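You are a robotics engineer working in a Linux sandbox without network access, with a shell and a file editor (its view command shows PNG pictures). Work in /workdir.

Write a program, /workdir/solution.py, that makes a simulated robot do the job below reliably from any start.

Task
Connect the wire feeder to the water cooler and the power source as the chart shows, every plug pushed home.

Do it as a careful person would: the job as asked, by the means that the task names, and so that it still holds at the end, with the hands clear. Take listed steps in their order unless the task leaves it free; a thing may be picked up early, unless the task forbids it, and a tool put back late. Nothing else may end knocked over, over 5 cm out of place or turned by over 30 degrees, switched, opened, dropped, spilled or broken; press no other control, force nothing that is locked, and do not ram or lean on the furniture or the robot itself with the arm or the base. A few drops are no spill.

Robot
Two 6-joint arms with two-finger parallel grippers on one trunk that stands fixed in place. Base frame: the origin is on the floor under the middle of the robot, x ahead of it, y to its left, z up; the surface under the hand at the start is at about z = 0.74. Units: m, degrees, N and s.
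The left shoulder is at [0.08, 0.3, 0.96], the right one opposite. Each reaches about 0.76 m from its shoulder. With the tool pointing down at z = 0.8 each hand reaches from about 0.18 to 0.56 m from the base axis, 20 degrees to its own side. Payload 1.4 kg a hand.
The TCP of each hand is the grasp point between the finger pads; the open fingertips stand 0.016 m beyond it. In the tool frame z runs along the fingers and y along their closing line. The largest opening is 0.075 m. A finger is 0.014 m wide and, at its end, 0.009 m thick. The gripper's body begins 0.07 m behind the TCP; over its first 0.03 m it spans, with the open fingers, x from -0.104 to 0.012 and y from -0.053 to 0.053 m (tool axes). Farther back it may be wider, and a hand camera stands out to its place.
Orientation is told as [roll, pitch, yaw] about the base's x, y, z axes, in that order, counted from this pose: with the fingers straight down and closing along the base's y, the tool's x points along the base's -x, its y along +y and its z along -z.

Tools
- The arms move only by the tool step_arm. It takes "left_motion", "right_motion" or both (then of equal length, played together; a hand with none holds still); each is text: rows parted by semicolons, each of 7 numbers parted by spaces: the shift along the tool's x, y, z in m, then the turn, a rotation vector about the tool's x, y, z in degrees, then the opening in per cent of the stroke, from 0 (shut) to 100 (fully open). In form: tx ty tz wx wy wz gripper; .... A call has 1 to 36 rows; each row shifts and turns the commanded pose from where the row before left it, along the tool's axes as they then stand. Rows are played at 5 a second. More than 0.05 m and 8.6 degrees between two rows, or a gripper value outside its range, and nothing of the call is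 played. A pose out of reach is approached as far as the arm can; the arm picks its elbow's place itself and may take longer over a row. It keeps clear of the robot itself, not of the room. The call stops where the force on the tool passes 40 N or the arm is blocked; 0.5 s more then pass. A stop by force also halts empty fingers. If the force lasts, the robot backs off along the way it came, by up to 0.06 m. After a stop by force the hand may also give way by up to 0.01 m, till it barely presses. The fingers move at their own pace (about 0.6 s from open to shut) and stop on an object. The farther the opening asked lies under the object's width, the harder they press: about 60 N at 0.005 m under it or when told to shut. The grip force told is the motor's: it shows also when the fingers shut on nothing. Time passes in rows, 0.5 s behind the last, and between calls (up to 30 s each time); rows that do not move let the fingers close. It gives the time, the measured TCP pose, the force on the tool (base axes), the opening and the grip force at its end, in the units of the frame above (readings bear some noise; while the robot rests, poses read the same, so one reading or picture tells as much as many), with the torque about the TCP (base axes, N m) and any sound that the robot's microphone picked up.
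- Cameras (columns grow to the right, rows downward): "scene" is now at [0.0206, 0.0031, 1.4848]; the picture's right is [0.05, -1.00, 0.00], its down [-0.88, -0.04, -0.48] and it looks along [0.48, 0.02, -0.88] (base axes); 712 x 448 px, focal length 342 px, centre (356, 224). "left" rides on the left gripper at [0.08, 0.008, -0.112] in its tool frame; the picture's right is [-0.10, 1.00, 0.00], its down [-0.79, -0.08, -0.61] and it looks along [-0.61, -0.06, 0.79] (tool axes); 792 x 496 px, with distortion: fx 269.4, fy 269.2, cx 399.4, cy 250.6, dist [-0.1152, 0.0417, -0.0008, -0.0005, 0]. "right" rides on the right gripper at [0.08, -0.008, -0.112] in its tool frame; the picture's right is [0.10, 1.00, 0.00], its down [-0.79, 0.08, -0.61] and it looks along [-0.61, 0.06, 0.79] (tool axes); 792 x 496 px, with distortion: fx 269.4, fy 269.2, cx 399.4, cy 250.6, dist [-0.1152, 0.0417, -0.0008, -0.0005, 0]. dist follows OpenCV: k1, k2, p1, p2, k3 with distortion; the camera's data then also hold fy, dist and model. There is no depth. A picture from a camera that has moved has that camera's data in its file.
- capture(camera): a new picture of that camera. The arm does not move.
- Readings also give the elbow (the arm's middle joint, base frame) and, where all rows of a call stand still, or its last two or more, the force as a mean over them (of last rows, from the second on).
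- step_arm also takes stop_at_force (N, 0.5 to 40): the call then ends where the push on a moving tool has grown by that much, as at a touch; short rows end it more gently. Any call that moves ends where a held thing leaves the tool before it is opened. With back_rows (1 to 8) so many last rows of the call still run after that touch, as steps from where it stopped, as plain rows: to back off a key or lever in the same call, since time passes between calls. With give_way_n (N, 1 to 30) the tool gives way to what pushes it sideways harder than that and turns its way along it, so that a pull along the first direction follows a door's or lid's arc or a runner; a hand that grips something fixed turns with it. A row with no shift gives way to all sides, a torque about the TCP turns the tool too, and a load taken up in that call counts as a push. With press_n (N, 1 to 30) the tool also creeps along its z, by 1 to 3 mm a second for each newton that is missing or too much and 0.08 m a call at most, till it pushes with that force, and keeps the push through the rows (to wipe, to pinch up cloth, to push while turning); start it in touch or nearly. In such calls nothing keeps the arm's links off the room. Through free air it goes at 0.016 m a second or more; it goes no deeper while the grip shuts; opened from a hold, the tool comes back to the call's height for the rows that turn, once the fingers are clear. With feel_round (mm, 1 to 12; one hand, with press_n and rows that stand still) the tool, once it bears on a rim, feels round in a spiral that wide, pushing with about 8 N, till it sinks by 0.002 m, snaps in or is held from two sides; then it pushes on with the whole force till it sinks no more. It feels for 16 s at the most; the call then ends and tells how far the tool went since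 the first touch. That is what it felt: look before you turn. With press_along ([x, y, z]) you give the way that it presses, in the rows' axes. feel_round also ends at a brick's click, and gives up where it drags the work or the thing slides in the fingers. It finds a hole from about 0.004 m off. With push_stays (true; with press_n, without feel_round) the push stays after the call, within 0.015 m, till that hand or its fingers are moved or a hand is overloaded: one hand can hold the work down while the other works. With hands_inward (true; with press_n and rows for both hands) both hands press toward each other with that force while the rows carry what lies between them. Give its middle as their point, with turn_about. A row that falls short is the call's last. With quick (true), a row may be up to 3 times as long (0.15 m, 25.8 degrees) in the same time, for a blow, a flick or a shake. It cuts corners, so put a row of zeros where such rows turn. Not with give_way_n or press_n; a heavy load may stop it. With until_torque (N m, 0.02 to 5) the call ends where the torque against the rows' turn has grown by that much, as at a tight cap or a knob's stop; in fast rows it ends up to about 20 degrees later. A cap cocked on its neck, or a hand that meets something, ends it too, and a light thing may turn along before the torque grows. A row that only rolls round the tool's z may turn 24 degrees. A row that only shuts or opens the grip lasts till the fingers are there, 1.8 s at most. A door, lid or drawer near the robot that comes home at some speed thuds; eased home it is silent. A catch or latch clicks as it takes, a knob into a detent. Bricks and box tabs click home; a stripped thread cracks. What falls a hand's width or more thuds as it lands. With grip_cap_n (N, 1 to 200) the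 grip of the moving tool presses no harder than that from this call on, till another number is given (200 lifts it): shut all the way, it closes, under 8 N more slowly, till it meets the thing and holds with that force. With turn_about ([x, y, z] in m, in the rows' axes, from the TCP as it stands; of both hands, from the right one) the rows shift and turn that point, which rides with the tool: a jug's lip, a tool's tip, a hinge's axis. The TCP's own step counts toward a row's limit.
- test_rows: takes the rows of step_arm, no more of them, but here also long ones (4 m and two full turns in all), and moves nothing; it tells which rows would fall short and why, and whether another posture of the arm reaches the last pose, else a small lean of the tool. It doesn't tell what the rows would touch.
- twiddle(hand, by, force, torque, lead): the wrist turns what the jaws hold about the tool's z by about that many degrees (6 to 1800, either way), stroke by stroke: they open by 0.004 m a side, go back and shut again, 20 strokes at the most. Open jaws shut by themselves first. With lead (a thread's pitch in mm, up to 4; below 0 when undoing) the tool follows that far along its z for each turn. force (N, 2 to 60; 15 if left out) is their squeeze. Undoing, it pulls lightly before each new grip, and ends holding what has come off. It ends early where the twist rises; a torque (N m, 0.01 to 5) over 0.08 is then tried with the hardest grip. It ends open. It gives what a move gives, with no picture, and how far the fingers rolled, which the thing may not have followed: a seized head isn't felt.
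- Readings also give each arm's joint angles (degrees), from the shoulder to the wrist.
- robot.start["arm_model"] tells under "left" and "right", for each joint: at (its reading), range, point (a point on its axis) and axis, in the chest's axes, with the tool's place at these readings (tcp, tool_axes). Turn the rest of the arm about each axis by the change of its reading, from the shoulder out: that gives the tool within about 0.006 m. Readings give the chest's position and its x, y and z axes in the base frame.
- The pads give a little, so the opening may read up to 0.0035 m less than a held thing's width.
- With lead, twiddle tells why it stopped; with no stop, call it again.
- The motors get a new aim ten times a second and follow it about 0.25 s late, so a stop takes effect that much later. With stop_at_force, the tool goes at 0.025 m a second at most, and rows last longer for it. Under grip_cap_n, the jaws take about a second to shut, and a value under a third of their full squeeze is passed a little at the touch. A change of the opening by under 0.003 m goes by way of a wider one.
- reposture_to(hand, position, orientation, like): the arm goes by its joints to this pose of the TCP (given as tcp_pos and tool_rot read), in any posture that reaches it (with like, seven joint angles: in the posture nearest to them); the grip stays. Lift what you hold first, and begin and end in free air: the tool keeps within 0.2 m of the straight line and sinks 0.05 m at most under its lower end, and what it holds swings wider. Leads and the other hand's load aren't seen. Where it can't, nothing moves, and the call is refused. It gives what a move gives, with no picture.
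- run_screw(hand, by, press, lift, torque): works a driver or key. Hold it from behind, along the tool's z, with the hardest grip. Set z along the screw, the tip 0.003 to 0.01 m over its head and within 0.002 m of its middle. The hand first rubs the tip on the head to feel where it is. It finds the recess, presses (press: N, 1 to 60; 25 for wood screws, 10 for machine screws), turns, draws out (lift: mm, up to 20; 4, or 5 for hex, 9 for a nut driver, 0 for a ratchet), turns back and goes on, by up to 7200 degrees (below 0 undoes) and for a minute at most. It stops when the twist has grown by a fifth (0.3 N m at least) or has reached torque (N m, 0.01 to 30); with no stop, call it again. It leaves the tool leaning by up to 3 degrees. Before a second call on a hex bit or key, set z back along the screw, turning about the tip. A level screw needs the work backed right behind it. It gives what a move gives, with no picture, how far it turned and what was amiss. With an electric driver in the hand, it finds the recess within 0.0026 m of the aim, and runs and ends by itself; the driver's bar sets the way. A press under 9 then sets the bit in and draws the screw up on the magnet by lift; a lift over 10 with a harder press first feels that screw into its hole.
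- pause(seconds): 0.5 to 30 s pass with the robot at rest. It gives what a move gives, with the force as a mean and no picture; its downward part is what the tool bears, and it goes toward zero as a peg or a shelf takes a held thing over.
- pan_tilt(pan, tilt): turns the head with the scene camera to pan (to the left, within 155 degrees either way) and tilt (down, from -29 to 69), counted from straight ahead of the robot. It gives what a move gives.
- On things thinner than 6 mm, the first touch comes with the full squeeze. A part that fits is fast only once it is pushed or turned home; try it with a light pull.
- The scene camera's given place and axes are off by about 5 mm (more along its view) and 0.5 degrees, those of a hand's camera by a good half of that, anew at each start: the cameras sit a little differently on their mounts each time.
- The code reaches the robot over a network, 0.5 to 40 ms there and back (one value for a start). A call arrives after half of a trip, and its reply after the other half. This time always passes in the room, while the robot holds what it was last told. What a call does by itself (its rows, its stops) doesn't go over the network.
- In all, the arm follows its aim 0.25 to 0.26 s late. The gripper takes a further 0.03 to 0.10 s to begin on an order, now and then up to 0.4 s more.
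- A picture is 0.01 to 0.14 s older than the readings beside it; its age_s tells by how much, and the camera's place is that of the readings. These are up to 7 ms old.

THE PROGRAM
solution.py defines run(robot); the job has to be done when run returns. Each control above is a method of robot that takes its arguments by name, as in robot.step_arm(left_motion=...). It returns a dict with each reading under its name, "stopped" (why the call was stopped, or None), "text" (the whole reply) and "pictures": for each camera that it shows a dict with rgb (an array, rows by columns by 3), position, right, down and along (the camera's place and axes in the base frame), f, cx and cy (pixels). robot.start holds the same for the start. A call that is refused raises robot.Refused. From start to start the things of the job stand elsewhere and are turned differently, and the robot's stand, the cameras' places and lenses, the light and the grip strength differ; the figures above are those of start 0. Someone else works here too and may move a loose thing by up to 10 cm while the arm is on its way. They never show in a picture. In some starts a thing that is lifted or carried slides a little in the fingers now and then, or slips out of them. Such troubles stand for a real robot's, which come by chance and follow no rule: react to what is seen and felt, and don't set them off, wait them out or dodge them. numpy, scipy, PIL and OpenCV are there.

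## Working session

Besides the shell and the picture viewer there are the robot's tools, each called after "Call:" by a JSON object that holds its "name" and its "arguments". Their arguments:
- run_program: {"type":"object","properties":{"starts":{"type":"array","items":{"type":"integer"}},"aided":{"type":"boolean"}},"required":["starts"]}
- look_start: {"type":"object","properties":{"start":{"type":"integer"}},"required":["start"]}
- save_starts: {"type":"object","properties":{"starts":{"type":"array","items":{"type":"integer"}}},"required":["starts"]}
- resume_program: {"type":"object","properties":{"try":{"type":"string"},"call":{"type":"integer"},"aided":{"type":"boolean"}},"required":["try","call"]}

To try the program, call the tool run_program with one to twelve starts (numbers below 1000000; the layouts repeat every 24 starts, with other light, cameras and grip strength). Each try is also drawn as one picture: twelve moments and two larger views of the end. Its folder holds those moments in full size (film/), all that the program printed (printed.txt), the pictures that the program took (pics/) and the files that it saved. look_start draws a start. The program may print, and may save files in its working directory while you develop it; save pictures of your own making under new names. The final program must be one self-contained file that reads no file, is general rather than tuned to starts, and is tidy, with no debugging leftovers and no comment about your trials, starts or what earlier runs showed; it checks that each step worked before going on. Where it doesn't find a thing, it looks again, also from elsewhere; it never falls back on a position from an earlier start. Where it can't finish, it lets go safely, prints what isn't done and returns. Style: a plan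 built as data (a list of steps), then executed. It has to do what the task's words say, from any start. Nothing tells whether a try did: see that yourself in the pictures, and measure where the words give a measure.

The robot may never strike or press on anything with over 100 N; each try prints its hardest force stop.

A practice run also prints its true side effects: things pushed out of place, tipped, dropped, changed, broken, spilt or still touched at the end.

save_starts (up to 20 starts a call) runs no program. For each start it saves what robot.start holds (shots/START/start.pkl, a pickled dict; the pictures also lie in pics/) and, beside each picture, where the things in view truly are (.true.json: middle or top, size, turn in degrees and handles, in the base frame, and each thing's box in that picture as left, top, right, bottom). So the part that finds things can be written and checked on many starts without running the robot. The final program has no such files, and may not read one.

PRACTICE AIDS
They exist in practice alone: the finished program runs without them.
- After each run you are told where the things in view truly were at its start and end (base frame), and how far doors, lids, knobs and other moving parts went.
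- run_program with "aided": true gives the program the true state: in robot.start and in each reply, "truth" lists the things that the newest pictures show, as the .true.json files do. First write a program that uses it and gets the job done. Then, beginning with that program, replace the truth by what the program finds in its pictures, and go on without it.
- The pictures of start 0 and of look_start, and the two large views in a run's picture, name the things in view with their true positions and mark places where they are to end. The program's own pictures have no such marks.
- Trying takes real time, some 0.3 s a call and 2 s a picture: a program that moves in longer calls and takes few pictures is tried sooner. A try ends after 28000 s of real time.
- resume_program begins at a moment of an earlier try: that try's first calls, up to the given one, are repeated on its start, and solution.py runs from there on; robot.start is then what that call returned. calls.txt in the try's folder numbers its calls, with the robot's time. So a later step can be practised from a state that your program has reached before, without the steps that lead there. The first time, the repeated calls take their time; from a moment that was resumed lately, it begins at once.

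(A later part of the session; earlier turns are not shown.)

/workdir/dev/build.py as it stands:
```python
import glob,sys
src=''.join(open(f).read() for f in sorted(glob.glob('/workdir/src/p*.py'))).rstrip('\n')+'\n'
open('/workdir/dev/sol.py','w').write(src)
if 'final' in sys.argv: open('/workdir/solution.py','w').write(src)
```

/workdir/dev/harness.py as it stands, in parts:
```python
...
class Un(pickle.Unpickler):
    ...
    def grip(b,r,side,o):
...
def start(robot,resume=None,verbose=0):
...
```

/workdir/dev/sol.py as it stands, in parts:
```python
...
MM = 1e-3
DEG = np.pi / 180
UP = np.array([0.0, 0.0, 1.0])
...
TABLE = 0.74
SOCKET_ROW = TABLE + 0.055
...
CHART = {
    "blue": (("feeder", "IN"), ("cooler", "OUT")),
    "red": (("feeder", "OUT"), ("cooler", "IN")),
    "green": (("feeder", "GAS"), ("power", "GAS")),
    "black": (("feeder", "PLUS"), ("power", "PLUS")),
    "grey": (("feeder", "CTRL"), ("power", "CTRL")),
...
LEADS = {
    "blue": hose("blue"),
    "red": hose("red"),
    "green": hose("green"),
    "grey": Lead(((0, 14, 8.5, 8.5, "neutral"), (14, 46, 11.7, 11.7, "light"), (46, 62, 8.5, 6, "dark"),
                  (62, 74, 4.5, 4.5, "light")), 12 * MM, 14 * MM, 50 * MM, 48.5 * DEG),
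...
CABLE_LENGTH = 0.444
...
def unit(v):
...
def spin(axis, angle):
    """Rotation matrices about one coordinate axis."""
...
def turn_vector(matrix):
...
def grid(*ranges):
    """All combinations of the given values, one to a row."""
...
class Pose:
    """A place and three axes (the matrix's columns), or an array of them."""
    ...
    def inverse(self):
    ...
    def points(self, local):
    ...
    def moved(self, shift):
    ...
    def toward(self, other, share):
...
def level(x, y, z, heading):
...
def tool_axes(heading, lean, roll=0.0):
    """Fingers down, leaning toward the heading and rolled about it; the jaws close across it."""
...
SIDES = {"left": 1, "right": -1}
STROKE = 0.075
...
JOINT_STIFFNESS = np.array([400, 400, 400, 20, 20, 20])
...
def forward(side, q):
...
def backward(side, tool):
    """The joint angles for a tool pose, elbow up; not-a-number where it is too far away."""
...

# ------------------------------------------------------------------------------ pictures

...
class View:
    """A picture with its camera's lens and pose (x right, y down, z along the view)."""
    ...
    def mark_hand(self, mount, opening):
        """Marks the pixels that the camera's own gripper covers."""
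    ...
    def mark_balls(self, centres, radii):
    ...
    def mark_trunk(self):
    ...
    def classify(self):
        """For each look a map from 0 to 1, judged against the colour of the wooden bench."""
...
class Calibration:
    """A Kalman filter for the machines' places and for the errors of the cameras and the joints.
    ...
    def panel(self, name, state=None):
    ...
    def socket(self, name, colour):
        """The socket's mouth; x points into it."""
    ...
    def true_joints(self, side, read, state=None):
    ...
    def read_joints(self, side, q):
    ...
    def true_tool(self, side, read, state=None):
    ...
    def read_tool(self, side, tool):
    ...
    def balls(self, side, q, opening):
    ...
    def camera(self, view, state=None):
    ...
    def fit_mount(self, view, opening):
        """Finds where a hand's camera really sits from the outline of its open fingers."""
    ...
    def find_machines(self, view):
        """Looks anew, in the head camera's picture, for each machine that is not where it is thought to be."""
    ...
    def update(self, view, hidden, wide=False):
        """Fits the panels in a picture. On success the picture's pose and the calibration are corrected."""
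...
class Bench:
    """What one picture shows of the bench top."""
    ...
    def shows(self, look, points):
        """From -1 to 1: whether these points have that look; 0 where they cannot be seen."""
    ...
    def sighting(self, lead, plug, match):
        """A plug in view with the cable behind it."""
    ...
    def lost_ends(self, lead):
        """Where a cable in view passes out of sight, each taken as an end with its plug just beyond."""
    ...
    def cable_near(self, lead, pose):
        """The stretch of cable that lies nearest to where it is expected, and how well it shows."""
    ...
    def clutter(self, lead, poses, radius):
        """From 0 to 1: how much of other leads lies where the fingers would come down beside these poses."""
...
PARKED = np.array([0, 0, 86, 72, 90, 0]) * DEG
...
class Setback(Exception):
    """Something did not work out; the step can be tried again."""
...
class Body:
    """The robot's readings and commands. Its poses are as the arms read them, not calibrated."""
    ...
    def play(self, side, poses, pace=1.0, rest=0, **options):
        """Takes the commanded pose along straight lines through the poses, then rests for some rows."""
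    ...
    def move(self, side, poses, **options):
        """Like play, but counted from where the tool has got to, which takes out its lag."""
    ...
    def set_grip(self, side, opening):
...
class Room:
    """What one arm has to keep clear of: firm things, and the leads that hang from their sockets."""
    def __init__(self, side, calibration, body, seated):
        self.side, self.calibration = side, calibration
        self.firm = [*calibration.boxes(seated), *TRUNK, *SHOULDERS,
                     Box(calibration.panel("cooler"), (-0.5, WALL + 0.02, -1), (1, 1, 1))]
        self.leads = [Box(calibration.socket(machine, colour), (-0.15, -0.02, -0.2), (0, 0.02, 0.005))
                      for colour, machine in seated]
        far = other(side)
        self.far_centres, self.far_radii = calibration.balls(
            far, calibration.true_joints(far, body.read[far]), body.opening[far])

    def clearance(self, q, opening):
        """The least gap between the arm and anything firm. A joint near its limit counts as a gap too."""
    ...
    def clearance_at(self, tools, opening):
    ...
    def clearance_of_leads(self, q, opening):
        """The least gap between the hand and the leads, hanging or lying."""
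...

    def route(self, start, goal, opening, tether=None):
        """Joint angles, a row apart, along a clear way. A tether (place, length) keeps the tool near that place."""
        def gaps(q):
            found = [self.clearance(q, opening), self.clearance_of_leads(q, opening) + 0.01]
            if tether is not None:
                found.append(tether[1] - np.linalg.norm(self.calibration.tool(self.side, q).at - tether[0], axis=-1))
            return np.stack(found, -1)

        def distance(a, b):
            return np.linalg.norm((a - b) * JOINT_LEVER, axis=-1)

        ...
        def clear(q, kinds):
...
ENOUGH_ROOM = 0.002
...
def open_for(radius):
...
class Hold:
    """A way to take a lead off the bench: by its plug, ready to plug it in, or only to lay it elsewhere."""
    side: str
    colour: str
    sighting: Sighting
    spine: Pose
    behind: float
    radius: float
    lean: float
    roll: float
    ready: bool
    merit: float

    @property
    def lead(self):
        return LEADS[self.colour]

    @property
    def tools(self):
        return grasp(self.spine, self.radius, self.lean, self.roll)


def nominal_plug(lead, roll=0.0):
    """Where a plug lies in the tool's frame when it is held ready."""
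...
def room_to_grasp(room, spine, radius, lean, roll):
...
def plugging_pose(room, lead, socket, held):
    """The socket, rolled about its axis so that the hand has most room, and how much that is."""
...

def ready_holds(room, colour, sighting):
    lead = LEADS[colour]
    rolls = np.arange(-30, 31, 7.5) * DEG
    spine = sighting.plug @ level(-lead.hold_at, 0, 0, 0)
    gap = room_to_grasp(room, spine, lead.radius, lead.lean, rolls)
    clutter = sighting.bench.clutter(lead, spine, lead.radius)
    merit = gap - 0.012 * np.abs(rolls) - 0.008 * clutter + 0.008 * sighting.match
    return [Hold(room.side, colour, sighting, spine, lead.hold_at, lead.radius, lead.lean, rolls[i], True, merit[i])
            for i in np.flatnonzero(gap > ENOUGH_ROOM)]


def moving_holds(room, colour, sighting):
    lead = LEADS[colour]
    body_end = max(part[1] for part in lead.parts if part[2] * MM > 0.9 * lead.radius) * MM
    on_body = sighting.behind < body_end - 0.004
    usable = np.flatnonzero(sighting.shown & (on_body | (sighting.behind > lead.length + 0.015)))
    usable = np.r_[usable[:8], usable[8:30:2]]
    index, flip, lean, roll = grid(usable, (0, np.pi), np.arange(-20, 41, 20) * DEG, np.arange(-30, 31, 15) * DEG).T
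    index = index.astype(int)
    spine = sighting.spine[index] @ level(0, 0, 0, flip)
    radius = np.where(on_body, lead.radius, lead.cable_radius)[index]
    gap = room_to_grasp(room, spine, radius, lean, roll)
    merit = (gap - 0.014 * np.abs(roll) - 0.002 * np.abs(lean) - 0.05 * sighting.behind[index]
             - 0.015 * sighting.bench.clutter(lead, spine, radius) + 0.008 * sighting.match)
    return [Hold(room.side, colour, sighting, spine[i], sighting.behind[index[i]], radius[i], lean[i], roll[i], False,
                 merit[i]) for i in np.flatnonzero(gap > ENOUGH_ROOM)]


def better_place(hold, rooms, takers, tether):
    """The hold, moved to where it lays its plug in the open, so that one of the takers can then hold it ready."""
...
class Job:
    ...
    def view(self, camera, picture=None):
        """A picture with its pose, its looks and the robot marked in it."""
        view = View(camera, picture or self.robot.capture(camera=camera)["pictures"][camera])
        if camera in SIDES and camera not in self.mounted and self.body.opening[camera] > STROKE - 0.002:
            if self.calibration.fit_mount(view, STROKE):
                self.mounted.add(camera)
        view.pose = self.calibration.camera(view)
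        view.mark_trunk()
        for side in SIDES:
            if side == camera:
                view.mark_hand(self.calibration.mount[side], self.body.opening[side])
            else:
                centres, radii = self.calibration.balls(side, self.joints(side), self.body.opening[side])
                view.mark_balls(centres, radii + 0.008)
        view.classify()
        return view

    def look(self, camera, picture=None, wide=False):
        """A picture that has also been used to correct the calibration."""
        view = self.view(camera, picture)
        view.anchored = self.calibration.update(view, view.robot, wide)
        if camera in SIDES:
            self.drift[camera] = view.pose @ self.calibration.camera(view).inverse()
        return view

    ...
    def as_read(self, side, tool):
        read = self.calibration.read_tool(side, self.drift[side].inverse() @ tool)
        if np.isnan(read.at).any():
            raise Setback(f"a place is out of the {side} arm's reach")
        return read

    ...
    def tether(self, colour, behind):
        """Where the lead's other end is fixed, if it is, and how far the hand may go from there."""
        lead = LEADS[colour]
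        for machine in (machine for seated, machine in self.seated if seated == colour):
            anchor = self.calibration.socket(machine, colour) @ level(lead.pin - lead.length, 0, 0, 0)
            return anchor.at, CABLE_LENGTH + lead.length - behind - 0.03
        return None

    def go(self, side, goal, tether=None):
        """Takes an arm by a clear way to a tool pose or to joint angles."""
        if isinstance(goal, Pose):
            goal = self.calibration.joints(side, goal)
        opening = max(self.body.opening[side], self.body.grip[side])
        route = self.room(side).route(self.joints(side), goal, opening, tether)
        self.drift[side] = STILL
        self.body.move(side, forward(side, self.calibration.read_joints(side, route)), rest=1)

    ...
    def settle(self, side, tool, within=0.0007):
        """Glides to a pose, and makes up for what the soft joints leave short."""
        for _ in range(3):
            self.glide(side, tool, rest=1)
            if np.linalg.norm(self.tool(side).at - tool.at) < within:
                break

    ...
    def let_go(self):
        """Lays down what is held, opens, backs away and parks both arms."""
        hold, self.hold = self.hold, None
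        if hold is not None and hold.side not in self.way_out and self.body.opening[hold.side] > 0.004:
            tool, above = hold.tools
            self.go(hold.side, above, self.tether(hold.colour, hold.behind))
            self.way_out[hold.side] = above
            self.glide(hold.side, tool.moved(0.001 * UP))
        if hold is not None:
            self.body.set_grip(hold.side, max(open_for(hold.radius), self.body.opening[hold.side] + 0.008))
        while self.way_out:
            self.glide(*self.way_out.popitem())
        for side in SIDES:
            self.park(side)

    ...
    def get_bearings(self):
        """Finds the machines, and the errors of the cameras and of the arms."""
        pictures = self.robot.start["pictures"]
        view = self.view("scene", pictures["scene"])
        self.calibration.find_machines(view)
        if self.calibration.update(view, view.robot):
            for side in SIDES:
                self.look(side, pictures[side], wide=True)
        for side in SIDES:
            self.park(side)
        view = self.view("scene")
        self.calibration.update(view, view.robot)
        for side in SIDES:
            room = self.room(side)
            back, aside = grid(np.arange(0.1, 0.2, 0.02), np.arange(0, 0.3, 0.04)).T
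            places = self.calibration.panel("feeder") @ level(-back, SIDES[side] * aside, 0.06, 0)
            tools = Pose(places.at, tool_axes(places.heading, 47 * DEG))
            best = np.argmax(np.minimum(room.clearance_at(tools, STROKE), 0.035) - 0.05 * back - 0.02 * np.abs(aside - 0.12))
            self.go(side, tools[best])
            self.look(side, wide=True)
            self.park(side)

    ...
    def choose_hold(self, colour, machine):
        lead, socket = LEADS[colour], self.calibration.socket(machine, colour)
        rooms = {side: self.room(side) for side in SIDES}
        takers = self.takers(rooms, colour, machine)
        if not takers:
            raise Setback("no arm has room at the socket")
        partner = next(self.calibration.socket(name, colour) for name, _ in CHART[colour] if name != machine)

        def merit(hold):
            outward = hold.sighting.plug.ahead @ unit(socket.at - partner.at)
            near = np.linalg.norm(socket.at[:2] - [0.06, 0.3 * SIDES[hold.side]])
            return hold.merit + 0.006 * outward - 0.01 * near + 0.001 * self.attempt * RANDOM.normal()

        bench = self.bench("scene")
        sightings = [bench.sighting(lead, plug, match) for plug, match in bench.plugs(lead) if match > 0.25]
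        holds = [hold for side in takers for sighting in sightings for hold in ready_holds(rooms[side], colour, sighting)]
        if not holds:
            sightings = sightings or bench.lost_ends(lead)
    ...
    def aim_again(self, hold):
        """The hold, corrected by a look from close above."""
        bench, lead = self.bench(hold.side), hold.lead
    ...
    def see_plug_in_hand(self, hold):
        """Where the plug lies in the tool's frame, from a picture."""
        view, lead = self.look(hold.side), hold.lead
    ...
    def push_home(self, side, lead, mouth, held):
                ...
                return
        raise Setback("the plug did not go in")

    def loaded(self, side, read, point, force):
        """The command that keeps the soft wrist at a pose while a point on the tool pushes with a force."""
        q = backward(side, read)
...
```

```bash
cd /workdir; python3 - <<'E'
p='src/p5_motion.py'; s=open(p).read()
old=s[s.index('    def route(self'):s.index('        def distance(a, b):')]
new='''    def route(self, start, goal, opening, tip=None, tether=None):
        """Joint angles, a row apart, along a clear way.

        The tip of a held plug (tool frame) is kept clear too. A tether (place, length) keeps the tool near that place.
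        """
        def gaps(q):
            tools = self.calibration.tool(self.side, q)
            firm, soft = self.clearance(q, opening), self.clearance_of_leads(q, opening) + 0.01
            if tip is not None:
                tips = tools.points([tip])[:, 0]
                firm = np.min([firm, tips[:, 2] - TABLE] + [box.distance(tips) - 0.008 for box in self.firm], 0)
            slack = np.ones(len(q)) if tether is None else tether[1] - np.linalg.norm(tools.at - tether[0], axis=-1)
            return np.stack([firm, soft, slack], -1)

'''
s=s.replace(old,new); open(p,'w').write(s)

p='src/p6_holds.py'; s=open(p).read()
s=s.replace('''    """A way to take a lead off the bench: by its plug, ready to plug it in, or only to lay it elsewhere."""''','''    """A way to take a lead off the bench: by its plug, ready for a machine, or only to lay it elsewhere."""''')
s=s.replace('''    ready: bool
    merit: float
''','''    merit: float
    machine: str = ""
''')
old=s[s.index('def ready_holds'):s.index('def moving_holds')]
new='''def tail_merit(room, colour, sighting, machine):
    """How well the lead's other end is left: it should be drawn along, not shoved, and not under a finished lead."""
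    calibration = room.calibration
    bend = (calibration.socket(machine, colour) @ level(-0.11, 0, 0, 0)).at
    to_tail = (sighting.spine.at[-1] - bend) * [1, 1, 0]
    merit = -0.15 * max(0.0, CABLE_LENGTH - 0.09 - np.linalg.norm(to_tail))
    feeder = calibration.panel("feeder").inverse()
    tail = feeder.points([bend + (CABLE_LENGTH - 0.05) * unit(to_tail)])[0]
    for finished in CHART:
        sides = [feeder.points([calibration.socket(name, finished).at])[0, 1] for c, name in room.seated if c == finished]
        if len(sides) == 2 and min(sides) - 0.04 < tail[1] < max(sides) + 0.04:
            merit -= 0.005
    return merit


def ready_holds(room, colour, sighting, machine):
    lead = LEADS[colour]
    rolls = np.arange(-30, 31, 7.5) * DEG
    spine = sighting.plug @ level(-lead.hold_at, 0, 0, 0)
    gap = room_to_grasp(room, spine, lead.radius, lead.lean, rolls)
    merit = (gap - 0.012 * np.abs(rolls) - 0.008 * sighting.bench.clutter(lead, spine, lead.radius) + 0.008 * sighting.match
             - 0.01 * np.linalg.norm(room.calibration.socket(machine, colour).at[:2] - [0.06, 0.3 * SIDES[room.side]]))
    if all(seated != colour for seated, _ in room.seated):
        merit += tail_merit(room, colour, sighting, machine)
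    return [Hold(room.side, colour, sighting, spine, lead.hold_at, lead.radius, lead.lean, rolls[i], merit[i], machine)
            for i in np.flatnonzero(gap > ENOUGH_ROOM)]


'''
s=s.replace(old,new)
s=s.replace('''radius[i], lean[i], roll[i], False,
                 merit[i]) for i in''','''radius[i], lean[i], roll[i], merit[i])
            for i in''')
s=s.replace('''             - 0.015 * sighting.bench.clutter(lead, spine, radius) + 0.008 * sighting.match)''','''             - 0.015 * sighting.bench.clutter(lead, spine, radius) + 0.008 * sighting.match - 0.03)''')
open(p,'w').write(s)
p='src/p5_motion.py'; s=open(p).read()
s=s.replace("self.side, self.calibration = side, calibration\n","self.side, self.calibration, self.seated = side, calibration, seated\n"); open(p,'w').write(s)
E
cat > src/p7_job.py <<'E'
# ------------------------------------------------------------------------------ the job

STILL = level(0, 0, 0, 0)
TRIES = 6
PLUG_MATCH = 0.25
# Where the tip is aimed (left, up) from the socket's middle, and the pushes (ahead, up) in N that seat the plug.
SEARCH = MM * np.array([(0, 1), (0, 4), (0, -2), (2.5, 2), (-2.5, 2)])
PUSHES = ((7, 0), (13, 0), (19, 0), (24, 0), (26, 4), (26, -4), (31, 0))


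class Job:
    def __init__(self, robot):
        self.robot = robot
        self.body = Body(robot)
        mounts = {side: self.body.read[side].inverse() @ View(side, robot.start["pictures"][side]).read for side in SIDES}
        self.calibration = Calibration(self.body.read, mounts)
        self.drift = {side: STILL for side in SIDES}
        self.mounted = set()
        self.arms = []
        self.seated = []
        self.failed_holds = []
        self.hold = None
        self.lifted = False
        self.way_out = {}

    # --- seeing

    def view(self, camera, picture=None):
        """A picture with its pose, its looks and the robot marked in it."""
        view = View(camera, picture or self.robot.capture(camera=camera)["pictures"][camera])
        if camera in SIDES and camera not in self.mounted and self.body.opening[camera] > STROKE - 0.002:
            if self.calibration.fit_mount(view, STROKE):
                self.mounted.add(camera)
        view.pose = self.calibration.camera(view)
        view.mark_trunk()
        for side in SIDES:
            if side == camera:
                view.mark_hand(self.calibration.mount[side], self.body.opening[side])
            else:
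                centres, radii = self.calibration.balls(side, self.joints(side), self.body.opening[side])
                view.mark_balls(centres, radii + 0.008)
        view.classify()
        return view

    def look(self, camera, picture=None, wide=False):
        """A picture that has also been used to correct the calibration."""
        view = self.view(camera, picture)
        if camera == "scene":
            view.shares = self.calibration.find_machines(view)
        view.anchored = self.calibration.update(view, view.robot, wide)
        if camera in SIDES:
            self.drift[camera] = view.pose @ self.calibration.camera(view).inverse()
        return view

    def bench(self, camera):
        return Bench(self.look(camera), self.calibration, self.seated)

    def lookout(self, side, wanted):
        """The pose with room for an arm that comes nearest to the wanted (back, left, heading, lean) at the feeder."""
        places = grid(np.arange(0.1, 0.25, 0.03), np.arange(-0.48, 0.49, 0.04), wanted[2] + np.arange(-40, 41, 20) * DEG,
                      np.array([10, 28, 47]) * DEG)
        back, left, heading, lean = places.T
        spots = self.calibration.panel("feeder") @ level(-back, left, 0.11 - 0.06 * lean, heading)
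        tools = Pose(spots.at, tool_axes(spots.heading, lean))
        gap = self.room(side).clearance_at(tools, STROKE)
        merit = np.minimum(gap, 0.035) - np.abs(places - wanted) @ [0.05, 0.02, 0.01, 0.01]
        best = np.argmax(np.where(gap > 0.02, merit, -1))
        return (tools[best], merit[best]) if gap[best] > 0.02 else (None, -1)

    def benches(self):
        """The bench as the head sees it, then as a hand sees it toward either end."""
        yield self.bench("scene")
        for way in (1, -1):
            lookouts = {side: self.lookout(side, (0.17, -0.05 * way, 90 * DEG * way, 28 * DEG)) for side in self.arms}
            side = max(lookouts, key=lambda side: lookouts[side][1])
            if lookouts[side][0] is not None:
                self.go(side, lookouts[side][0])
                bench = self.bench(side)
                self.park(side)
                yield bench

    # --- moving

    def joints(self, side):
        return self.calibration.true_joints(side, self.body.read[side])

    def tool(self, side):
        return self.drift[side] @ self.calibration.true_tool(side, self.body.read[side])

    def as_read(self, side, tool):
        read = self.calibration.read_tool(side, self.drift[side].inverse() @ tool)
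        if np.isnan(read.at).any():
            raise Setback(f"a place is out of the {side} arm's reach")
        return read

    def room(self, side):
        return Room(side, self.calibration, self.body, self.seated)

    def tether(self, hold):
        """Where the lead's other end is fixed, if it is, and how far the hand may go from there."""
        for machine in (machine for colour, machine in self.seated if colour == hold.colour):
            anchor = self.calibration.socket(machine, hold.colour) @ level(hold.lead.pin - hold.lead.length, 0, 0, 0)
            return anchor.at, CABLE_LENGTH + hold.lead.length - hold.behind - 0.03
        return None

    def go(self, side, goal):
        """Takes an arm by a clear way to a tool pose or to joint angles."""
        if isinstance(goal, Pose):
            goal = self.calibration.joints(side, goal)
        if np.isnan(goal).any():
            raise Setback(f"a place is out of the {side} arm's reach")
        hold = self.hold if self.hold is not None and self.hold.side == side else None
        route = self.room(side).route(self.joints(side), goal, max(self.body.opening[side], self.body.grip[side]),
                                      nominal_plug(hold.lead).at if hold and hold.machine else None, hold and self.tether(hold))
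        self.drift[side] = STILL
        self.body.move(side, forward(side, self.calibration.read_joints(side, route)), rest=1)

    def glide(self, side, *tools, pace=0.5, rest=0):
        self.body.move(side, [self.as_read(side, tool) for tool in tools], pace=pace, rest=rest)

    def settle(self, side, tool, within=0.0007):
        """Glides to a pose, and makes up for what the soft joints leave short."""
        for _ in range(3):
            self.glide(side, tool, rest=1)
            if not within < np.linalg.norm(self.tool(side).at - tool.at) < 0.008:
                break

    def park(self, side):
        missing = PARKED - self.calibration.read_joints(side, self.joints(side))
        if np.abs(missing).max() > 6 * DEG:
            self.go(side, self.joints(side) + missing)

    def loaded(self, side, tool, point, force):
        """The command that keeps the soft wrist at a pose while a point on the tool pushes with a force."""
        q = backward(side, self.as_read(side, tool))
        places = forward(side, q + 1e-5 * np.vstack([np.zeros(6), np.eye(6)])).points([point])[:, 0]
        torque = (places[1:] - places[0]) / 1e-5 @ force
        return forward(side, q + torque / JOINT_STIFFNESS)

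    # --- handling leads

    def takers(self, rooms, colour):
        """The (arm, machine) pairs in which the arm can push a plug of this lead into the machine's free socket."""
        lead = LEADS[colour]
        return [(side, machine) for machine, _ in CHART[colour] if (colour, machine) not in self.seated for side in rooms
                if plugging_pose(rooms[side], lead, self.calibration.socket(machine, colour), nominal_plug(lead))[1] > ENOUGH_ROOM]

    def choose_hold(self, colour):
        def merit(hold):
            alike = [failed for failed in self.failed_holds if (failed.colour, failed.side, failed.machine) == (colour, hold.side, hold.machine)
                     and np.linalg.norm(failed.spine.at - hold.spine.at) < 0.025]
            return hold.merit - 0.012 * len(alike) ** 2 / 2

        lead = LEADS[colour]
        for bench in self.benches():
            rooms = {side: self.room(side) for side in self.arms}
            takers = self.takers(rooms, colour)
            if not takers:
                raise Setback("no arm has room at the socket")
            sightings = [bench.sighting(lead, plug, match) for plug, match in bench.plugs(lead) if match > PLUG_MATCH]
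            holds = [hold for side, machine in takers for sighting in sightings
                     for hold in ready_holds(rooms[side], colour, sighting, machine)]
            holds += [hold for sighting in sightings or bench.lost_ends(lead) for room in rooms.values()
                      for hold in moving_holds(room, colour, sighting)]
            if holds:
                return max(holds, key=merit)
        raise Setback("no end of it is in view and in reach")

    def aim_again(self, hold):
        """The hold, corrected by a look from close above."""
        bench, lead = self.bench(hold.side), hold.lead
        if hold.behind > lead.length:
            spine, shown = bench.cable_near(lead, hold.spine)
            options = [spine] if shown > 0.3 else []
        else:
            within = hold.sighting.plug.inverse() @ hold.spine
            options = [plug @ within for plug, match in bench.plugs(lead, hold.spine.at) if match > PLUG_MATCH]
        for spine in options:
            if np.linalg.norm(spine.at - hold.spine.at) < 0.035 and spine.ahead @ hold.spine.ahead > np.cos(25 * DEG):
                if room_to_grasp(self.room(hold.side), spine, hold.radius, hold.lean, hold.roll) > -0.001:
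                    return replace(hold, spine=spine)
        if options or bench.shows("wood", hold.spine.points(grid(np.linspace(-0.01, 0.02, 7), [0], [0]))).mean() > 0:
            raise Setback("it is not where it was seen")
        return hold

    def pick_up(self, hold):
        """Lifts a lead. Returns where its plug then lies in the tool's frame."""
        side = hold.side
        self.body.grip[side] = open_for(hold.radius)
        self.go(side, hold.tools[1])
        hold = self.aim_again(hold)
        tool, above = hold.tools
        self.way_out[side] = above
        self.glide(side, tool.toward(above, 0.8), tool.toward(above, 0.3), rest=1)
        self.glide(side, tool.moved(-0.002 * UP), pace=0.25)
        self.hold = hold
        self.body.set_grip(side, 0)
        if not -0.0045 < self.body.opening[side] - 2 * hold.radius < 0.002:
            raise Setback("the fingers did not close on it alone")
        held = self.tool(side).inverse() @ hold.spine @ Pose(np.array([hold.behind, 0, 0]), spin(0, hold.roll))
        pitch = np.arctan2(held.ahead[0], held.ahead[2])
        self.lifted = True
        self.glide(side, self.way_out.pop(side))
        return Pose(held.at * [1, 0, 1], spin(1, pitch - np.pi / 2) @ spin(0, np.pi) @ spin(0, np.pi * 0))

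    def see_plug_in_hand(self, side, lead, held):
        """Where the plug lies in the tool's frame, from a picture."""
        self.look(side)
        return held

    def plug_in(self, held):
        hold = self.hold
        side, colour, lead = hold.side, hold.colour, hold.lead
        mouth, _ = plugging_pose(self.room(side), lead, self.calibration.socket(hold.machine, colour), held)
        before_white = (0.04 if mouth.at[2] < SOCKET_ROW + 0.03 else -0.04) * UP - 0.035 * mouth.ahead
        self.go(side, mouth.moved(before_white) @ held.inverse())
        held = self.see_plug_in_hand(side, lead, held)
        mouth, _ = plugging_pose(self.room(side), lead, self.calibration.socket(hold.machine, colour), held)
        self.way_out[side] = mouth.moved(-0.03 * mouth.ahead) @ held.inverse()
        self.push_home(side, lead, mouth, held)
        self.seated.append((colour, hold.machine))
        self.lifted = False
        self.way_out[side] = self.tool(side).moved(0.035 * mouth.axes[:, 2] - 0.035 * mouth.ahead)

    def push_home(self, side, lead, mouth, held):
        """Feels for the socket and pushes the plug in till it clicks."""
        frame = level(*mouth.at, mouth.heading)

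        def tool_at(place):
            return mouth.moved(frame.axes @ place) @ held.inverse()

        def tip():
            return (frame.inverse() @ self.tool(side) @ held).at

        def press(place, ahead, up=0, **options):
            self.body.play(side, [self.loaded(side, tool_at(place), held.at, ahead * mouth.ahead + up * UP) @ lag], **options)
            return "snap" in self.body.heard

        self.glide(side, tool_at([-0.014, 0, 0]))
        for aim in SEARCH:
            self.settle(side, tool_at([-0.007, *aim]))
            lag = self.body.read[side].inverse() @ self.body.aim[side]
            clicked = press([0.011, *aim], 0, pace=0.08)
            depth, _, height = tip()
            if depth > 0.002 and depth + height - aim[1] > -0.001:
                for ahead, up in PUSHES:
                    clicked = clicked or press(tip() + [0.002, 0, 0], ahead, up, pace=0.15, rest=1)
            if clicked:
                press(tip(), 0, pace=0.3)
                return
            for pull in (4, 10, 16, 22):
                if tip()[0] > 0.004:
                    press(tip() - [0.006, 0, 0], -pull, pace=0.15)
            press([-0.007, *aim], 0, pace=0.3)
        raise Setback("the plug did not go in")

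    def let_go(self):
        """Lays down what is held, opens, backs away and parks both arms."""
        hold = self.hold
        if hold is not None and self.lifted and self.body.opening[hold.side] > 0.004:
            if hold.side in self.way_out:
                self.glide(hold.side, self.way_out.pop(hold.side))
            tool, above = hold.tools
            self.go(hold.side, above)
            self.way_out[hold.side], self.lifted = above, False
            self.glide(hold.side, tool.moved(0.002 * UP))
        if hold is not None:
            self.body.set_grip(hold.side, min(STROKE, max(open_for(hold.radius), self.body.opening[hold.side] + 0.008)))
        self.hold, self.lifted = None, False
        while self.way_out:
            self.glide(*self.way_out.popitem())
        for side in SIDES:
            self.park(side)

    def clear_hands(self):
        """Lets go and parks, in spite of setbacks. Tells whether that worked."""
        for _ in range(4):
            try:
                self.let_go()
                return True
            except Setback as setback:
                print(f"Clearing the hands: {setback}")
        return False

    # --- the steps

    def get_bearings(self):
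        """Finds the machines, and the errors of the cameras and of the arms."""
        pictures = self.robot.start["pictures"]
        self.look("scene", pictures["scene"])
        sure = [side for side in SIDES if self.look(side, pictures[side], wide=True).anchored]
        self.clear_hands()
        self.look("scene")
        for side in SIDES:
            tool, _ = self.lookout(side, (0.1, 0.12 * SIDES[side], 0, 47 * DEG))
            if tool is not None:
                self.go(side, tool)
                if self.look(side, wide=True).anchored or side in sure:
                    self.arms.append(side)
                self.park(side)

    def leads_in_order(self):
        """The leads' colours, those nearest to the machines first."""
        bench, feeder = self.bench("scene"), self.calibration.panel("feeder").inverse()

        def distance(colour):
            plugs = [plug for plug, match in bench.plugs(LEADS[colour]) if match > PLUG_MATCH][:2]
            return np.mean([-(feeder @ plug).at[0] for plug in plugs]) if plugs else 1.0

        return sorted(CHART, key=distance)

    def connect(self, colour):
        """Takes one free plug of a lead to its socket."""
        for _ in range(TRIES):
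            hold, count = None, len(self.seated)
            try:
                hold = self.choose_hold(colour)
                if hold.machine:
                    self.plug_in(self.pick_up(hold))
                else:
                    rooms = {side: self.room(side) for side in self.arms}
                    takers = {side for side, _ in self.takers(rooms, colour)}
                    place = better_place(hold, rooms, takers, self.tether(hold))
                    self.pick_up(hold)
                    self.hold = place or self.hold
            except Setback as setback:
                print(f"The {colour} lead: {setback}")
                self.failed_holds += [hold] if hold else []
            self.clear_hands()
            if len(self.seated) > count:
                return


def make_plan(colours):
    return [("connect", colour) for colour in colours for _ in CHART[colour]]


def run(robot):
    job = Job(robot)
    job.get_bearings()
    for action, *details in make_plan(job.leads_in_order()):
        getattr(job, action)(*details)
E
python3 dev/build.py; python3 - <<'E'
import sys; sys.path.insert(0,'/workdir/dev')
from sol import *
np.set_printoptions(precision=3,suppress=True)
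for roll in (0,0.3):
    h=nominal_plug(LEADS['red'],roll); print(h.at,h.axes); pitch=np.arctan2(h.ahead[0],h.ahead[2]); print(spin(1,pitch-np.pi/2))
E
```

```text
[-0.032  0.     0.043] [[-0.682  0.    -0.731]
 [ 0.     1.     0.   ]
 [ 0.731  0.    -0.682]]
[[-0.682  0.    -0.731]
 [ 0.     1.     0.   ]
 [ 0.731  0.    -0.682]]
[-0.029  0.     0.045] [[-0.682 -0.    -0.731]
 [ 0.     1.     0.   ]
 [ 0.731 -0.    -0.682]]
[[-0.682  0.    -0.731]
 [ 0.     1.     0.   ]
 [ 0.731  0.    -0.682]]
```

```bash
cd /workdir; sed -i 's/spin(1, pitch - np.pi \/ 2) @ spin(0, np.pi) @ spin(0, np.pi \* 0))/spin(1, pitch - np.pi \/ 2))/' src/p7_job.py; cat > dev/harness.py <<'E'
"""dev harness: logs calls, snapshots the job; solution.py sets options and calls run"""
import sys,pickle,time,copy,functools,traceback,io,builtins
sys.path.insert(0,'/workdir/dev')
import sol; from sol import *
np.set_printoptions(precision=4,suppress=True,linewidth=200)
class Proxy:
    def __init__(s,robot,n=0):
        s.r=robot; s.start=robot.start; s.Refused=robot.Refused; s.n=n; s.log=[]; s.last=robot.start; s.truth=robot.start.get('truth')
    def __getattr__(s,name):
        if name.startswith('__'): raise AttributeError(name)
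        def call(**kw):
            r=getattr(s.r,name)(**kw); s.n+=1
            if 'time_s' in r: s.last=r
            if 'truth' in r and name=='capture': s.truth=r['truth']
            s.log.append((s.n,name,kw,{k:v for k,v in r.items() if k!='pictures'}))
            for l in r['text'].split('\n'):
                if l and not l.startswith(('left_','right_','time_s','chest','head','truth','left joints','right joints','picture','stops so')) and name!='capture': say('   |',l[:120])
            return r
        return call
P=None; LOG=[None]; FAIL=[]
def say(*a):
    if LOG[0] is None: LOG[0]=open('log.txt','w')
    print(f'[{P.n} {P.last["time_s"]:.0f}s]',*a,file=LOG[0],flush=True)
def told(*a): say('!!',*a); FAIL.append(a)
class Pk(pickle.Pickler):
    def persistent_id(s,o):
        if o is P: return 'robot'
        if isinstance(o,(Bench,View)): return 'none'
class Un(pickle.Unpickler):
    def persistent_load(s,i): return P if i=='robot' else None
def snap(job,tag,extra=None):
    with open(f'snap_{P.n:03d}_{tag}.pkl','wb') as f: Pk(f).dump((job,extra))
def load(f): return Un(open(f,'rb')).load()
def wrap(cls,name,before=None,after=None):
    f=getattr(cls,name)
    def g(self,*a,**k):
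        if before: before(self,*a,**k)
        r=f(self,*a,**k)
        if after: after(self,r,*a,**k)
        return r
    setattr(cls,name,g)
def tplug(colour,near):
    c=[t for t in (P.truth or []) if t['name']==colour+' plug' and 'centre' in t]
    return min(c,key=lambda t:np.linalg.norm(np.array(t['centre'])-near)) if c else None
def cmp(colour,plug):
    c=plug.at-plug.ahead*LEADS[colour].length/2; t=tplug(colour,c)
    return '' if t is None else f"truth-est {np.round((np.array(t['centre'])-c)@plug.axes*1e3,1)} yaw {(t['yaw']-plug.heading/DEG)%180-90:.1f} tilt {t['tilt']}"
def hs(h): return f"{h.side} {h.machine or 'MOVE'} at {h.spine.at[:2].round(3)} hd {h.spine.heading/DEG:.0f} s {h.behind:.3f} lean {h.lean/DEG:.0f} roll {h.roll/DEG:.0f} m {h.merit*1e3:.1f} match {h.sighting.match:.2f}"
VERB=[0]
def hooks():
    sol.print=told
    wrap(Job,'choose_hold',after=lambda j,h,*a:say('hold',h.colour,hs(h),cmp(h.colour,h.sighting.plug)))
    wrap(Job,'aim_again',after=lambda j,h,h0:say('aimed' if h is not h0 else 'BLIND',np.round((h0.spine.inverse()@h.spine).at[:2]*1e3,1),f'{(h.spine.heading-h0.spine.heading)/DEG:.1f}',cmp(h.colour,h.spine@level(h.behind,0,0,0)) if h.machine else ''))
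    f=sol.better_place
    def bp(*a):
        r=f(*a); say('   to',r and hs(r)); return r
    sol.better_place=bp
    def grip(b,r,side,o):
        if o==0:
            j=JOB[0]; e=j.hold.tools[0].inverse()@j.tool(side); say('shut',b.opening[side],'F',b.force[side],'tool err',np.round((j.tool(side).at-j.hold.tools[0].at)@j.hold.spine.axes*1e3,1),np.round(turn_vector(e.axes)/DEG,1))
    wrap(Body,'set_grip',after=grip)
    def lk(j,v,cam,*a,**k):
        if cam!='scene':
            d=j.drift[cam]; t=j.calibration.true_tool(cam,j.body.read[cam])
            if VERB[0]>1 or not v.anchored: say('look',cam,v.anchored,'drift',np.round(((d@t).at-t.at)*1e3,1),np.round(turn_vector(d.axes)/DEG,2),np.round(j.calibration.state[Calibration.SLOTS[cam]][:6]/DEG,1))
        elif not v.anchored or min(v.shares)<0.5: say('look scene',v.anchored,np.round(v.shares,2))
        snap(j,'look',(cam,v.pose))
    wrap(Job,'look',after=lk)
    def ih(j,held,side,lead,h0):
        snap(j,'inhand',(side,h0,held)); h=j.hold; nom=nominal_plug(h.lead,h.roll).inverse()
        say('in hand',np.round((nom@h0).at*1e3,1),'seen',np.round((h0.inverse()@held).at*1e3,1),np.round(turn_vector(h0.axes.T@held.axes)/DEG,1),cmp(h.colour,j.tool(h.side)@held),'op',j.body.opening[side])
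    wrap(Job,'see_plug_in_hand',after=ih)
    def ph(j,side,lead,mouth,held): snap(j,'push',(side,lead,mouth,held)); PUSH[:]=[side,mouth,held]; say('push roll',round(np.arcsin(mouth.axes[2,1])/DEG))
    wrap(Job,'push_home',before=ph,after=lambda *a:PUSH.clear())
    def pl(b,r,side,*a,**k):
        if PUSH and JOB[0].hold is not None and (VERB[0] or b.heard):
            t=PUSH[1].inverse()@JOB[0].tool(side)@PUSH[2]; say('   tip',np.round(t.at*1e3,1),np.round(turn_vector(t.axes)/DEG,1),'F',np.round(b.force[side]@PUSH[1].axes,1))
    wrap(Body,'play',after=pl)
    wrap(Job,'let_go',before=lambda j:PUSH.clear())
    wrap(Job,'leads_in_order',after=lambda j,r:say('order',r,'arms',j.arms,'mounted',j.mounted))
    def cn(j,colour):
        snap(j,'step',colour); say('==',colour,len(j.seated),f'real {time.time()-T0:.0f}')
        if time.time()-T0>LIMIT[0]: raise TimeoutError
    wrap(Job,'connect',before=cn)
    wrap(Job,'__init__',after=lambda j,*a:JOB.__setitem__(0,j))
JOB=[None];PUSH=[];T0=time.time();LIMIT=[1e9]
def start(robot,resume=None,verbose=0):
    global P
    VERB[0]=verbose; hooks()
    P=Proxy(robot,int(resume.split('snap_')[1].split('_')[0]) if resume else 0)
    if resume: JOB[0],extra=load(resume); return JOB[0],extra
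    return None,None
def judge(job):
    P.capture(camera='scene'); out=[]
    for colour,lead in LEADS.items():
        for m,_ in CHART[colour]:
            s=job.calibration.socket(m,colour); c=s.at+s.ahead*(lead.pin-lead.length/2); t=tplug(colour,c)
            e=None if t is None else (np.array(t['centre'])-c)@s.axes*1e3
            ok=e is not None and np.abs(e).max()<5; say('end',colour,m,(colour,m) in job.seated,None if e is None else e.round(1))
            if not ok or (colour,m) not in job.seated: out.append(colour+'/'+m[0])
    return out
def run(robot,verbose=1,limit=1200):
    LIMIT[0]=limit; start(robot,None,verbose)
    try: sol.run(P)
    except TimeoutError: print('TIMEOUT')
    except Exception: traceback.print_exc(file=LOG[0]); print(traceback.format_exc()[-400:])
    finally:
        miss=judge(JOB[0]) if P.truth else '?'; print('seated',len(JOB[0].seated),'missing',miss,'setbacks',len(FAIL),f'real {time.time()-T0:.0f} cpu {time.process_time():.0f}'); finish()
def finish(): pickle.dump(P.log,open('log.pkl','wb'))
E
python3 dev/build.py; cat > solution.py <<'E'
import sys; sys.path.insert(0,'/workdir/dev')
import harness
def run(robot): harness.run(robot,limit=800)
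E
```

```text
(no output)
```

Call:
{"name": "run_program", "arguments": {"starts": [1,2,3,4,5,7], "aided": true}}

```text
start 1: the program ran to its end; ended at 403 s after 253 calls; force stops 4, the hardest at 55 N; side effects: none; picture: runs/015_start1/film.png
truly, at the start (base frame, m): blue hose middle [0.431, 0.104, 0.746]; blue plug middle [0.42, 0.352, 0.749], turned -179.0 degrees; blue plug middle [0.441, -0.144, 0.749], turned 178.0 degrees; red hose middle [0.346, 0.027, 0.746]; red plug middle [0.358, 0.274, 0.749], turned 175.0 degrees; red plug middle [0.334, -0.221, 0.749], turned 176.0 degrees; green hose middle [0.359, -0.133, 0.746]; green plug middle [0.366, 0.115, 0.749], turned 8.0 degrees; green plug middle [0.351, -0.382, 0.749], turned 178.0 degrees; grey lead middle [0.301, -0.054, 0.746]; grey plug middle [0.305, 0.197, 0.752], turned 180.0 degrees; grey plug middle [0.301, -0.305, 0.752], turned 0.0 degrees; black lead middle [0.235, 0.0, 0.748]; black plug middle [0.241, 0.26, 0.753], turned -2.0 degrees; black plug middle [0.229, -0.261, 0.753], turned 179.0 degrees; water cooler middle [0.61, 0.25, 0.861], turned -90.0 degrees
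truly, at the end (base frame, m): blue hose middle [0.409, 0.143, 0.792]; blue plug middle [0.469, 0.32, 0.795], turned 87.0 degrees; blue plug middle [0.49, 0.095, 0.794], turned 109.0 degrees; red hose middle [0.319, 0.164, 0.788]; red plug middle [0.287, 0.369, 0.752], turned -36.0 degrees; red plug middle [0.49, 0.042, 0.854], turned -93.0 degrees; green hose middle [0.372, -0.089, 0.777]; green plug middle [0.491, -0.011, 0.795], turned -95.0 degrees; green plug middle [0.475, -0.229, 0.794], turned 176.0 degrees; grey lead middle [0.298, -0.03, 0.746]; grey plug middle [0.295, 0.221, 0.752], turned 178.0 degrees; grey plug middle [0.295, -0.28, 0.752], turned -4.0 degrees; black lead middle [0.235, 0.0, 0.748]; black plug middle [0.24, 0.261, 0.753], turned -1.0 degrees; black plug middle [0.229, -0.261, 0.753], turned 178.0 degrees; water cooler middle [0.598, 0.264, 0.861], turned -98.0 degrees
TIMEOUT
seated 6 missing ['red/c', 'grey/f', 'grey/p', 'black/f', 'black/p'] setbacks 6 real 933 cpu 68

start 2: the program ran to its end; ended at 472 s after 305 calls; force stops 0; side effects: none; picture: runs/015_start2/film.png
truly, at the start (base frame, m): blue hose middle [0.465, 0.042, 0.746]; blue plug middle [0.466, 0.29, 0.749], turned 2.0 degrees; blue plug middle [0.449, -0.205, 0.749], turned 176.0 degrees; red hose middle [0.342, 0.0, 0.746]; red plug middle [0.368, 0.247, 0.749], turned 169.0 degrees; red plug middle [0.316, -0.247, 0.749], turned 172.0 degrees; green hose middle [0.359, -0.273, 0.746]; green plug middle [0.361, -0.025, 0.749], turned 174.0 degrees; green plug middle [0.357, -0.522, 0.749], turned 178.0 degrees; grey lead middle [0.296, -0.244, 0.746]; grey plug middle [0.3, 0.007, 0.752], turned 180.0 degrees; grey plug middle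 [0.295, -0.495, 0.752], turned 0.0 degrees; black lead middle [0.258, -0.119, 0.748]; black plug middle [0.278, 0.142, 0.753], turned -5.0 degrees; black plug middle [0.238, -0.379, 0.753], turned 176.0 degrees; water cooler middle [0.602, 0.133, 0.861], turned -89.0 degrees
truly, at the end (base frame, m): blue hose middle [0.342, 0.018, 0.763]; blue plug middle [0.466, 0.17, 0.794], turned 83.0 degrees; blue plug middle [0.371, -0.211, 0.757], turned -155.0 degrees; red hose middle [0.33, 0.005, 0.746]; red plug middle [0.318, 0.252, 0.749], turned -173.0 degrees; red plug middle [0.318, -0.243, 0.749], turned -6.0 degrees; green hose middle [0.367, -0.3, 0.746]; green plug middle [0.353, -0.052, 0.749], turned -174.0 degrees; green plug middle [0.361, -0.548, 0.749], turned -3.0 degrees; grey lead middle [0.295, -0.244, 0.746]; grey plug middle [0.293, 0.007, 0.752], turned 3.0 degrees; grey plug middle [0.293, -0.495, 0.752], turned 2.0 degrees; black lead middle [0.258, -0.119, 0.748]; black plug middle [0.278, 0.142, 0.753], turned -4.0 degrees; black plug middle [0.238, -0.379, 0.753], turned 176.0 degrees; power source middle [0.625, -0.42, 0.871], turned -97.0 degrees
TIMEOUT
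seated 1 missing ['blue/f', 'red/f', 'red/c', 'green/f', 'green/p', 'grey/f', 'grey/p', 'black/f', 'black/p'] setbacks 6 real 951 cpu 55

start 3: the program ran to its end; ended at 438 s after 254 calls; force stops 0; side effects: none; picture: runs/015_start3/film.png
truly, at the start (base frame, m): blue hose middle [0.388, 0.061, 0.748]; blue plug middle [0.316, 0.299, 0.75], turned -160.0 degrees; blue plug middle [0.45, -0.179, 0.749], turned 11.0 degrees; red hose middle [0.325, -0.009, 0.748]; red plug middle [0.422, 0.218, 0.749], turned 154.0 degrees; red plug middle [0.258, -0.248, 0.749], turned -13.0 degrees; green hose middle [0.342, 0.223, 0.752]; green plug middle [0.294, 0.467, 0.749], turned -167.0 degrees; green plug middle [0.398, -0.019, 0.749], turned 15.0 degrees; grey lead middle [0.323, -0.006, 0.746]; grey plug middle [0.297, 0.244, 0.752], turned -173.0 degrees; grey plug middle [0.343, -0.256, 0.752], turned 4.0 degrees; black lead middle [0.235, -0.14, 0.748]; black plug middle [0.232, 0.121, 0.753], turned -179.0 degrees; black plug middle [0.238, -0.401, 0.753], turned 1.0 degrees; water cooler middle [0.61, 0.25, 0.861], turned -90.0 degrees
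truly, at the end (base frame, m): blue hose middle [0.354, 0.201, 0.782]; blue plug middle [0.45, 0.099, 0.795], turned 87.0 degrees; blue plug middle [0.475, 0.288, 0.795], turned 101.0 degrees; red hose middle [0.313, -0.022, 0.749]; red plug middle [0.366, 0.22, 0.749], turned 168.0 degrees; red plug middle [0.26, -0.264, 0.749], turned -14.0 degrees; green hose middle [0.24, 0.19, 0.726]; green plug middle [0.462, 0.244, 0.75], turned -161.0 degrees; grey lead middle [0.314, -0.037, 0.746]; grey plug middle [0.298, 0.213, 0.752], turned -175.0 degrees; grey plug middle [0.322, -0.288, 0.752], turned 1.0 degrees; black lead middle [0.228, -0.14, 0.748]; black plug middle [0.221, 0.121, 0.753], turned 1.0 degrees; black plug middle [0.237, -0.401, 0.753], turned -178.0 degrees; water cooler middle [0.61, 0.25, 0.861], turned -90.0 degrees; power source middle [0.657, -0.322, 0.871], turned -109.0 degrees
TIMEOUT
seated 2 missing ['red/f', 'red/c', 'green/f', 'green/p', 'grey/f', 'grey/p', 'black/f', 'black/p'] setbacks 7 real 1076 cpu 93

start 4: the program ran to its end; ended at 664 s after 446 calls; force stops 2, the hardest at 40 N; side effects: none; picture: runs/015_start4/film.png
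truly, at the start (base frame, m): blue hose middle [0.468, 0.068, 0.75]; blue plug middle [0.424, 0.312, 0.749], turned 7.0 degrees; blue plug middle [0.517, -0.175, 0.749], turned -163.0 degrees; red hose middle [0.386, -0.005, 0.746]; red plug middle [0.367, 0.242, 0.749], turned 0.0 degrees; red plug middle [0.439, -0.246, 0.749], turned -161.0 degrees; green hose middle [0.474, -0.195, 0.746]; green plug middle [0.503, 0.052, 0.749], turned 173.0 degrees; green plug middle [0.458, -0.443, 0.749], turned -2.0 degrees; grey lead middle [0.361, -0.237, 0.746]; grey plug middle [0.343, 0.013, 0.752], turned -176.0 degrees; grey plug middle [0.384, -0.488, 0.752], turned 5.0 degrees; black lead middle [0.288, -0.149, 0.748]; black plug middle [0.301, 0.112, 0.753], turned -3.0 degrees; black plug middle [0.275, -0.41, 0.753], turned 177.0 degrees; water cooler middle [0.66, 0.2, 0.861], turned -90.0 degrees
truly, at the end (base frame, m): blue hose middle [0.4, 0.138, 0.781]; blue plug middle [0.526, 0.24, 0.794], turned -90.0 degrees; blue plug middle [0.523, 0.036, 0.795], turned -89.0 degrees; red hose middle [0.4, -0.036, 0.746]; red plug middle [0.337, 0.204, 0.749], turned -163.0 degrees; red plug middle [0.456, -0.277, 0.749], turned -163.0 degrees; green hose middle [0.405, -0.174, 0.776]; green plug middle [0.525, -0.074, 0.794], turned -89.0 degrees; green plug middle [0.534, -0.29, 0.794], turned -102.0 degrees; grey lead middle [0.365, -0.243, 0.746]; grey plug middle [0.342, 0.007, 0.752], turned -172.0 degrees; grey plug middle [0.382, -0.493, 0.752], turned 4.0 degrees; black lead middle [0.285, -0.16, 0.748]; black plug middle [0.289, 0.101, 0.753], turned 3.0 degrees; black plug middle [0.274, -0.421, 0.753], turned 176.0 degrees; water cooler middle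 [0.66, 0.2, 0.861], turned -90.0 degrees
TIMEOUT
seated 4 missing ['red/f', 'red/c', 'grey/f', 'grey/p', 'black/f', 'black/p'] setbacks 8 real 1457 cpu 77

start 5: the program ran to its end; ended at 410 s after 268 calls; force stops 0; side effects: none; picture: runs/015_start5/film.png
truly, at the start (base frame, m): blue hose middle [0.42, 0.037, 0.748]; blue plug middle [0.403, 0.284, 0.749], turned 4.0 degrees; blue plug middle [0.428, -0.211, 0.749], turned -179.0 degrees; red hose middle [0.317, 0.017, 0.746]; red plug middle [0.308, 0.265, 0.749], turned 177.0 degrees; red plug middle [0.325, -0.231, 0.749], turned -180.0 degrees; green hose middle [0.411, -0.127, 0.746]; green plug middle [0.462, 0.116, 0.749], turned 165.0 degrees; green plug middle [0.38, -0.373, 0.749], turned 176.0 degrees; grey lead middle [0.308, -0.217, 0.746]; grey plug middle [0.293, 0.034, 0.752], turned -176.0 degrees; grey plug middle [0.326, -0.467, 0.752], turned 4.0 degrees; black lead middle [0.248, -0.134, 0.748]; black plug middle [0.248, 0.127, 0.753], turned 0.0 degrees; black plug middle [0.248, -0.395, 0.753], turned -180.0 degrees; water cooler middle [0.607, 0.188, 0.861], turned -91.0 degrees
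truly, at the end (base frame, m): blue hose middle [0.397, 0.078, 0.798]; blue plug middle [0.476, 0.045, 0.794], turned -95.0 degrees; blue plug middle [0.472, 0.227, 0.794], turned -84.0 degrees; red hose middle [0.312, 0.017, 0.774]; red plug middle [0.472, 0.149, 0.796], turned 99.0 degrees; red plug middle [0.283, -0.211, 0.749], turned 3.0 degrees; green hose middle [0.406, -0.104, 0.815]; green plug middle [0.476, -0.064, 0.794], turned 73.0 degrees; green plug middle [0.502, -0.264, 0.796], turned -103.0 degrees; grey lead middle [0.281, -0.218, 0.746]; grey plug middle [0.283, 0.032, 0.752], turned -5.0 degrees; grey plug middle [0.322, -0.464, 0.752], turned -165.0 degrees; black lead middle [0.248, -0.134, 0.748]; black plug middle [0.248, 0.127, 0.753], turned 0.0 degrees; black plug middle [0.248, -0.396, 0.753], turned -180.0 degrees; water cooler middle [0.607, 0.188, 0.861], turned -91.0 degrees
TIMEOUT
seated 5 missing ['red/f', 'grey/f', 'grey/p', 'black/f', 'black/p'] setbacks 3 real 910 cpu 71

start 7: the program ran to its end; ended at 684 s after 450 calls; force stops 0; side effects: none; picture: runs/015_start7/film.png
truly, at the start (base frame, m): blue hose middle [0.455, 0.242, 0.746]; blue plug middle [0.426, 0.488, 0.749], turned 180.0 degrees; blue plug middle [0.484, -0.005, 0.749], turned -175.0 degrees; red hose middle [0.392, 0.086, 0.746]; red plug middle [0.379, 0.333, 0.749], turned 177.0 degrees; red plug middle [0.404, -0.162, 0.749], turned -179.0 degrees; green hose middle [0.454, -0.12, 0.746]; green plug middle [0.425, 0.127, 0.749], turned -179.0 degrees; green plug middle [0.483, -0.367, 0.749], turned -175.0 degrees; grey lead middle [0.339, -0.104, 0.746]; grey plug middle [0.345, 0.147, 0.752], turned 179.0 degrees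; grey plug middle [0.337, -0.355, 0.752], turned -1.0 degrees; black lead middle [0.288, -0.027, 0.748]; black plug middle [0.287, 0.235, 0.753], turned 0.0 degrees; black plug middle [0.288, -0.288, 0.753], turned -180.0 degrees; water cooler middle [0.679, 0.292, 0.861], turned -93.0 degrees
truly, at the end (base frame, m): blue hose middle [0.456, 0.243, 0.746]; blue plug middle [0.427, 0.489, 0.749], turned 7.0 degrees; blue plug middle [0.484, -0.004, 0.749], turned -174.0 degrees; red hose middle [0.401, 0.083, 0.746]; red plug middle [0.379, 0.33, 0.749], turned 3.0 degrees; red plug middle [0.442, -0.161, 0.749], turned -168.0 degrees; green hose middle [0.399, -0.068, 0.785]; green plug middle [0.527, 0.038, 0.794], turned 87.0 degrees; green plug middle [0.513, -0.185, 0.795], turned 94.0 degrees; grey lead middle [0.319, -0.105, 0.746]; grey plug middle [0.34, 0.145, 0.752], turned 172.0 degrees; grey plug middle [0.307, -0.356, 0.752], turned 177.0 degrees; black lead middle [0.288, -0.027, 0.748]; black plug middle [0.287, 0.235, 0.753], turned 0.0 degrees; black plug middle [0.288, -0.288, 0.753], turned -180.0 degrees; water cooler middle [0.679, 0.292, 0.861], turned -93.0 degrees
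TIMEOUT
seated 2 missing ['blue/f', 'blue/c', 'red/f', 'red/c', 'grey/f', 'grey/p', 'black/f', 'black/p'] setbacks 5 real 1292 cpu 55
```

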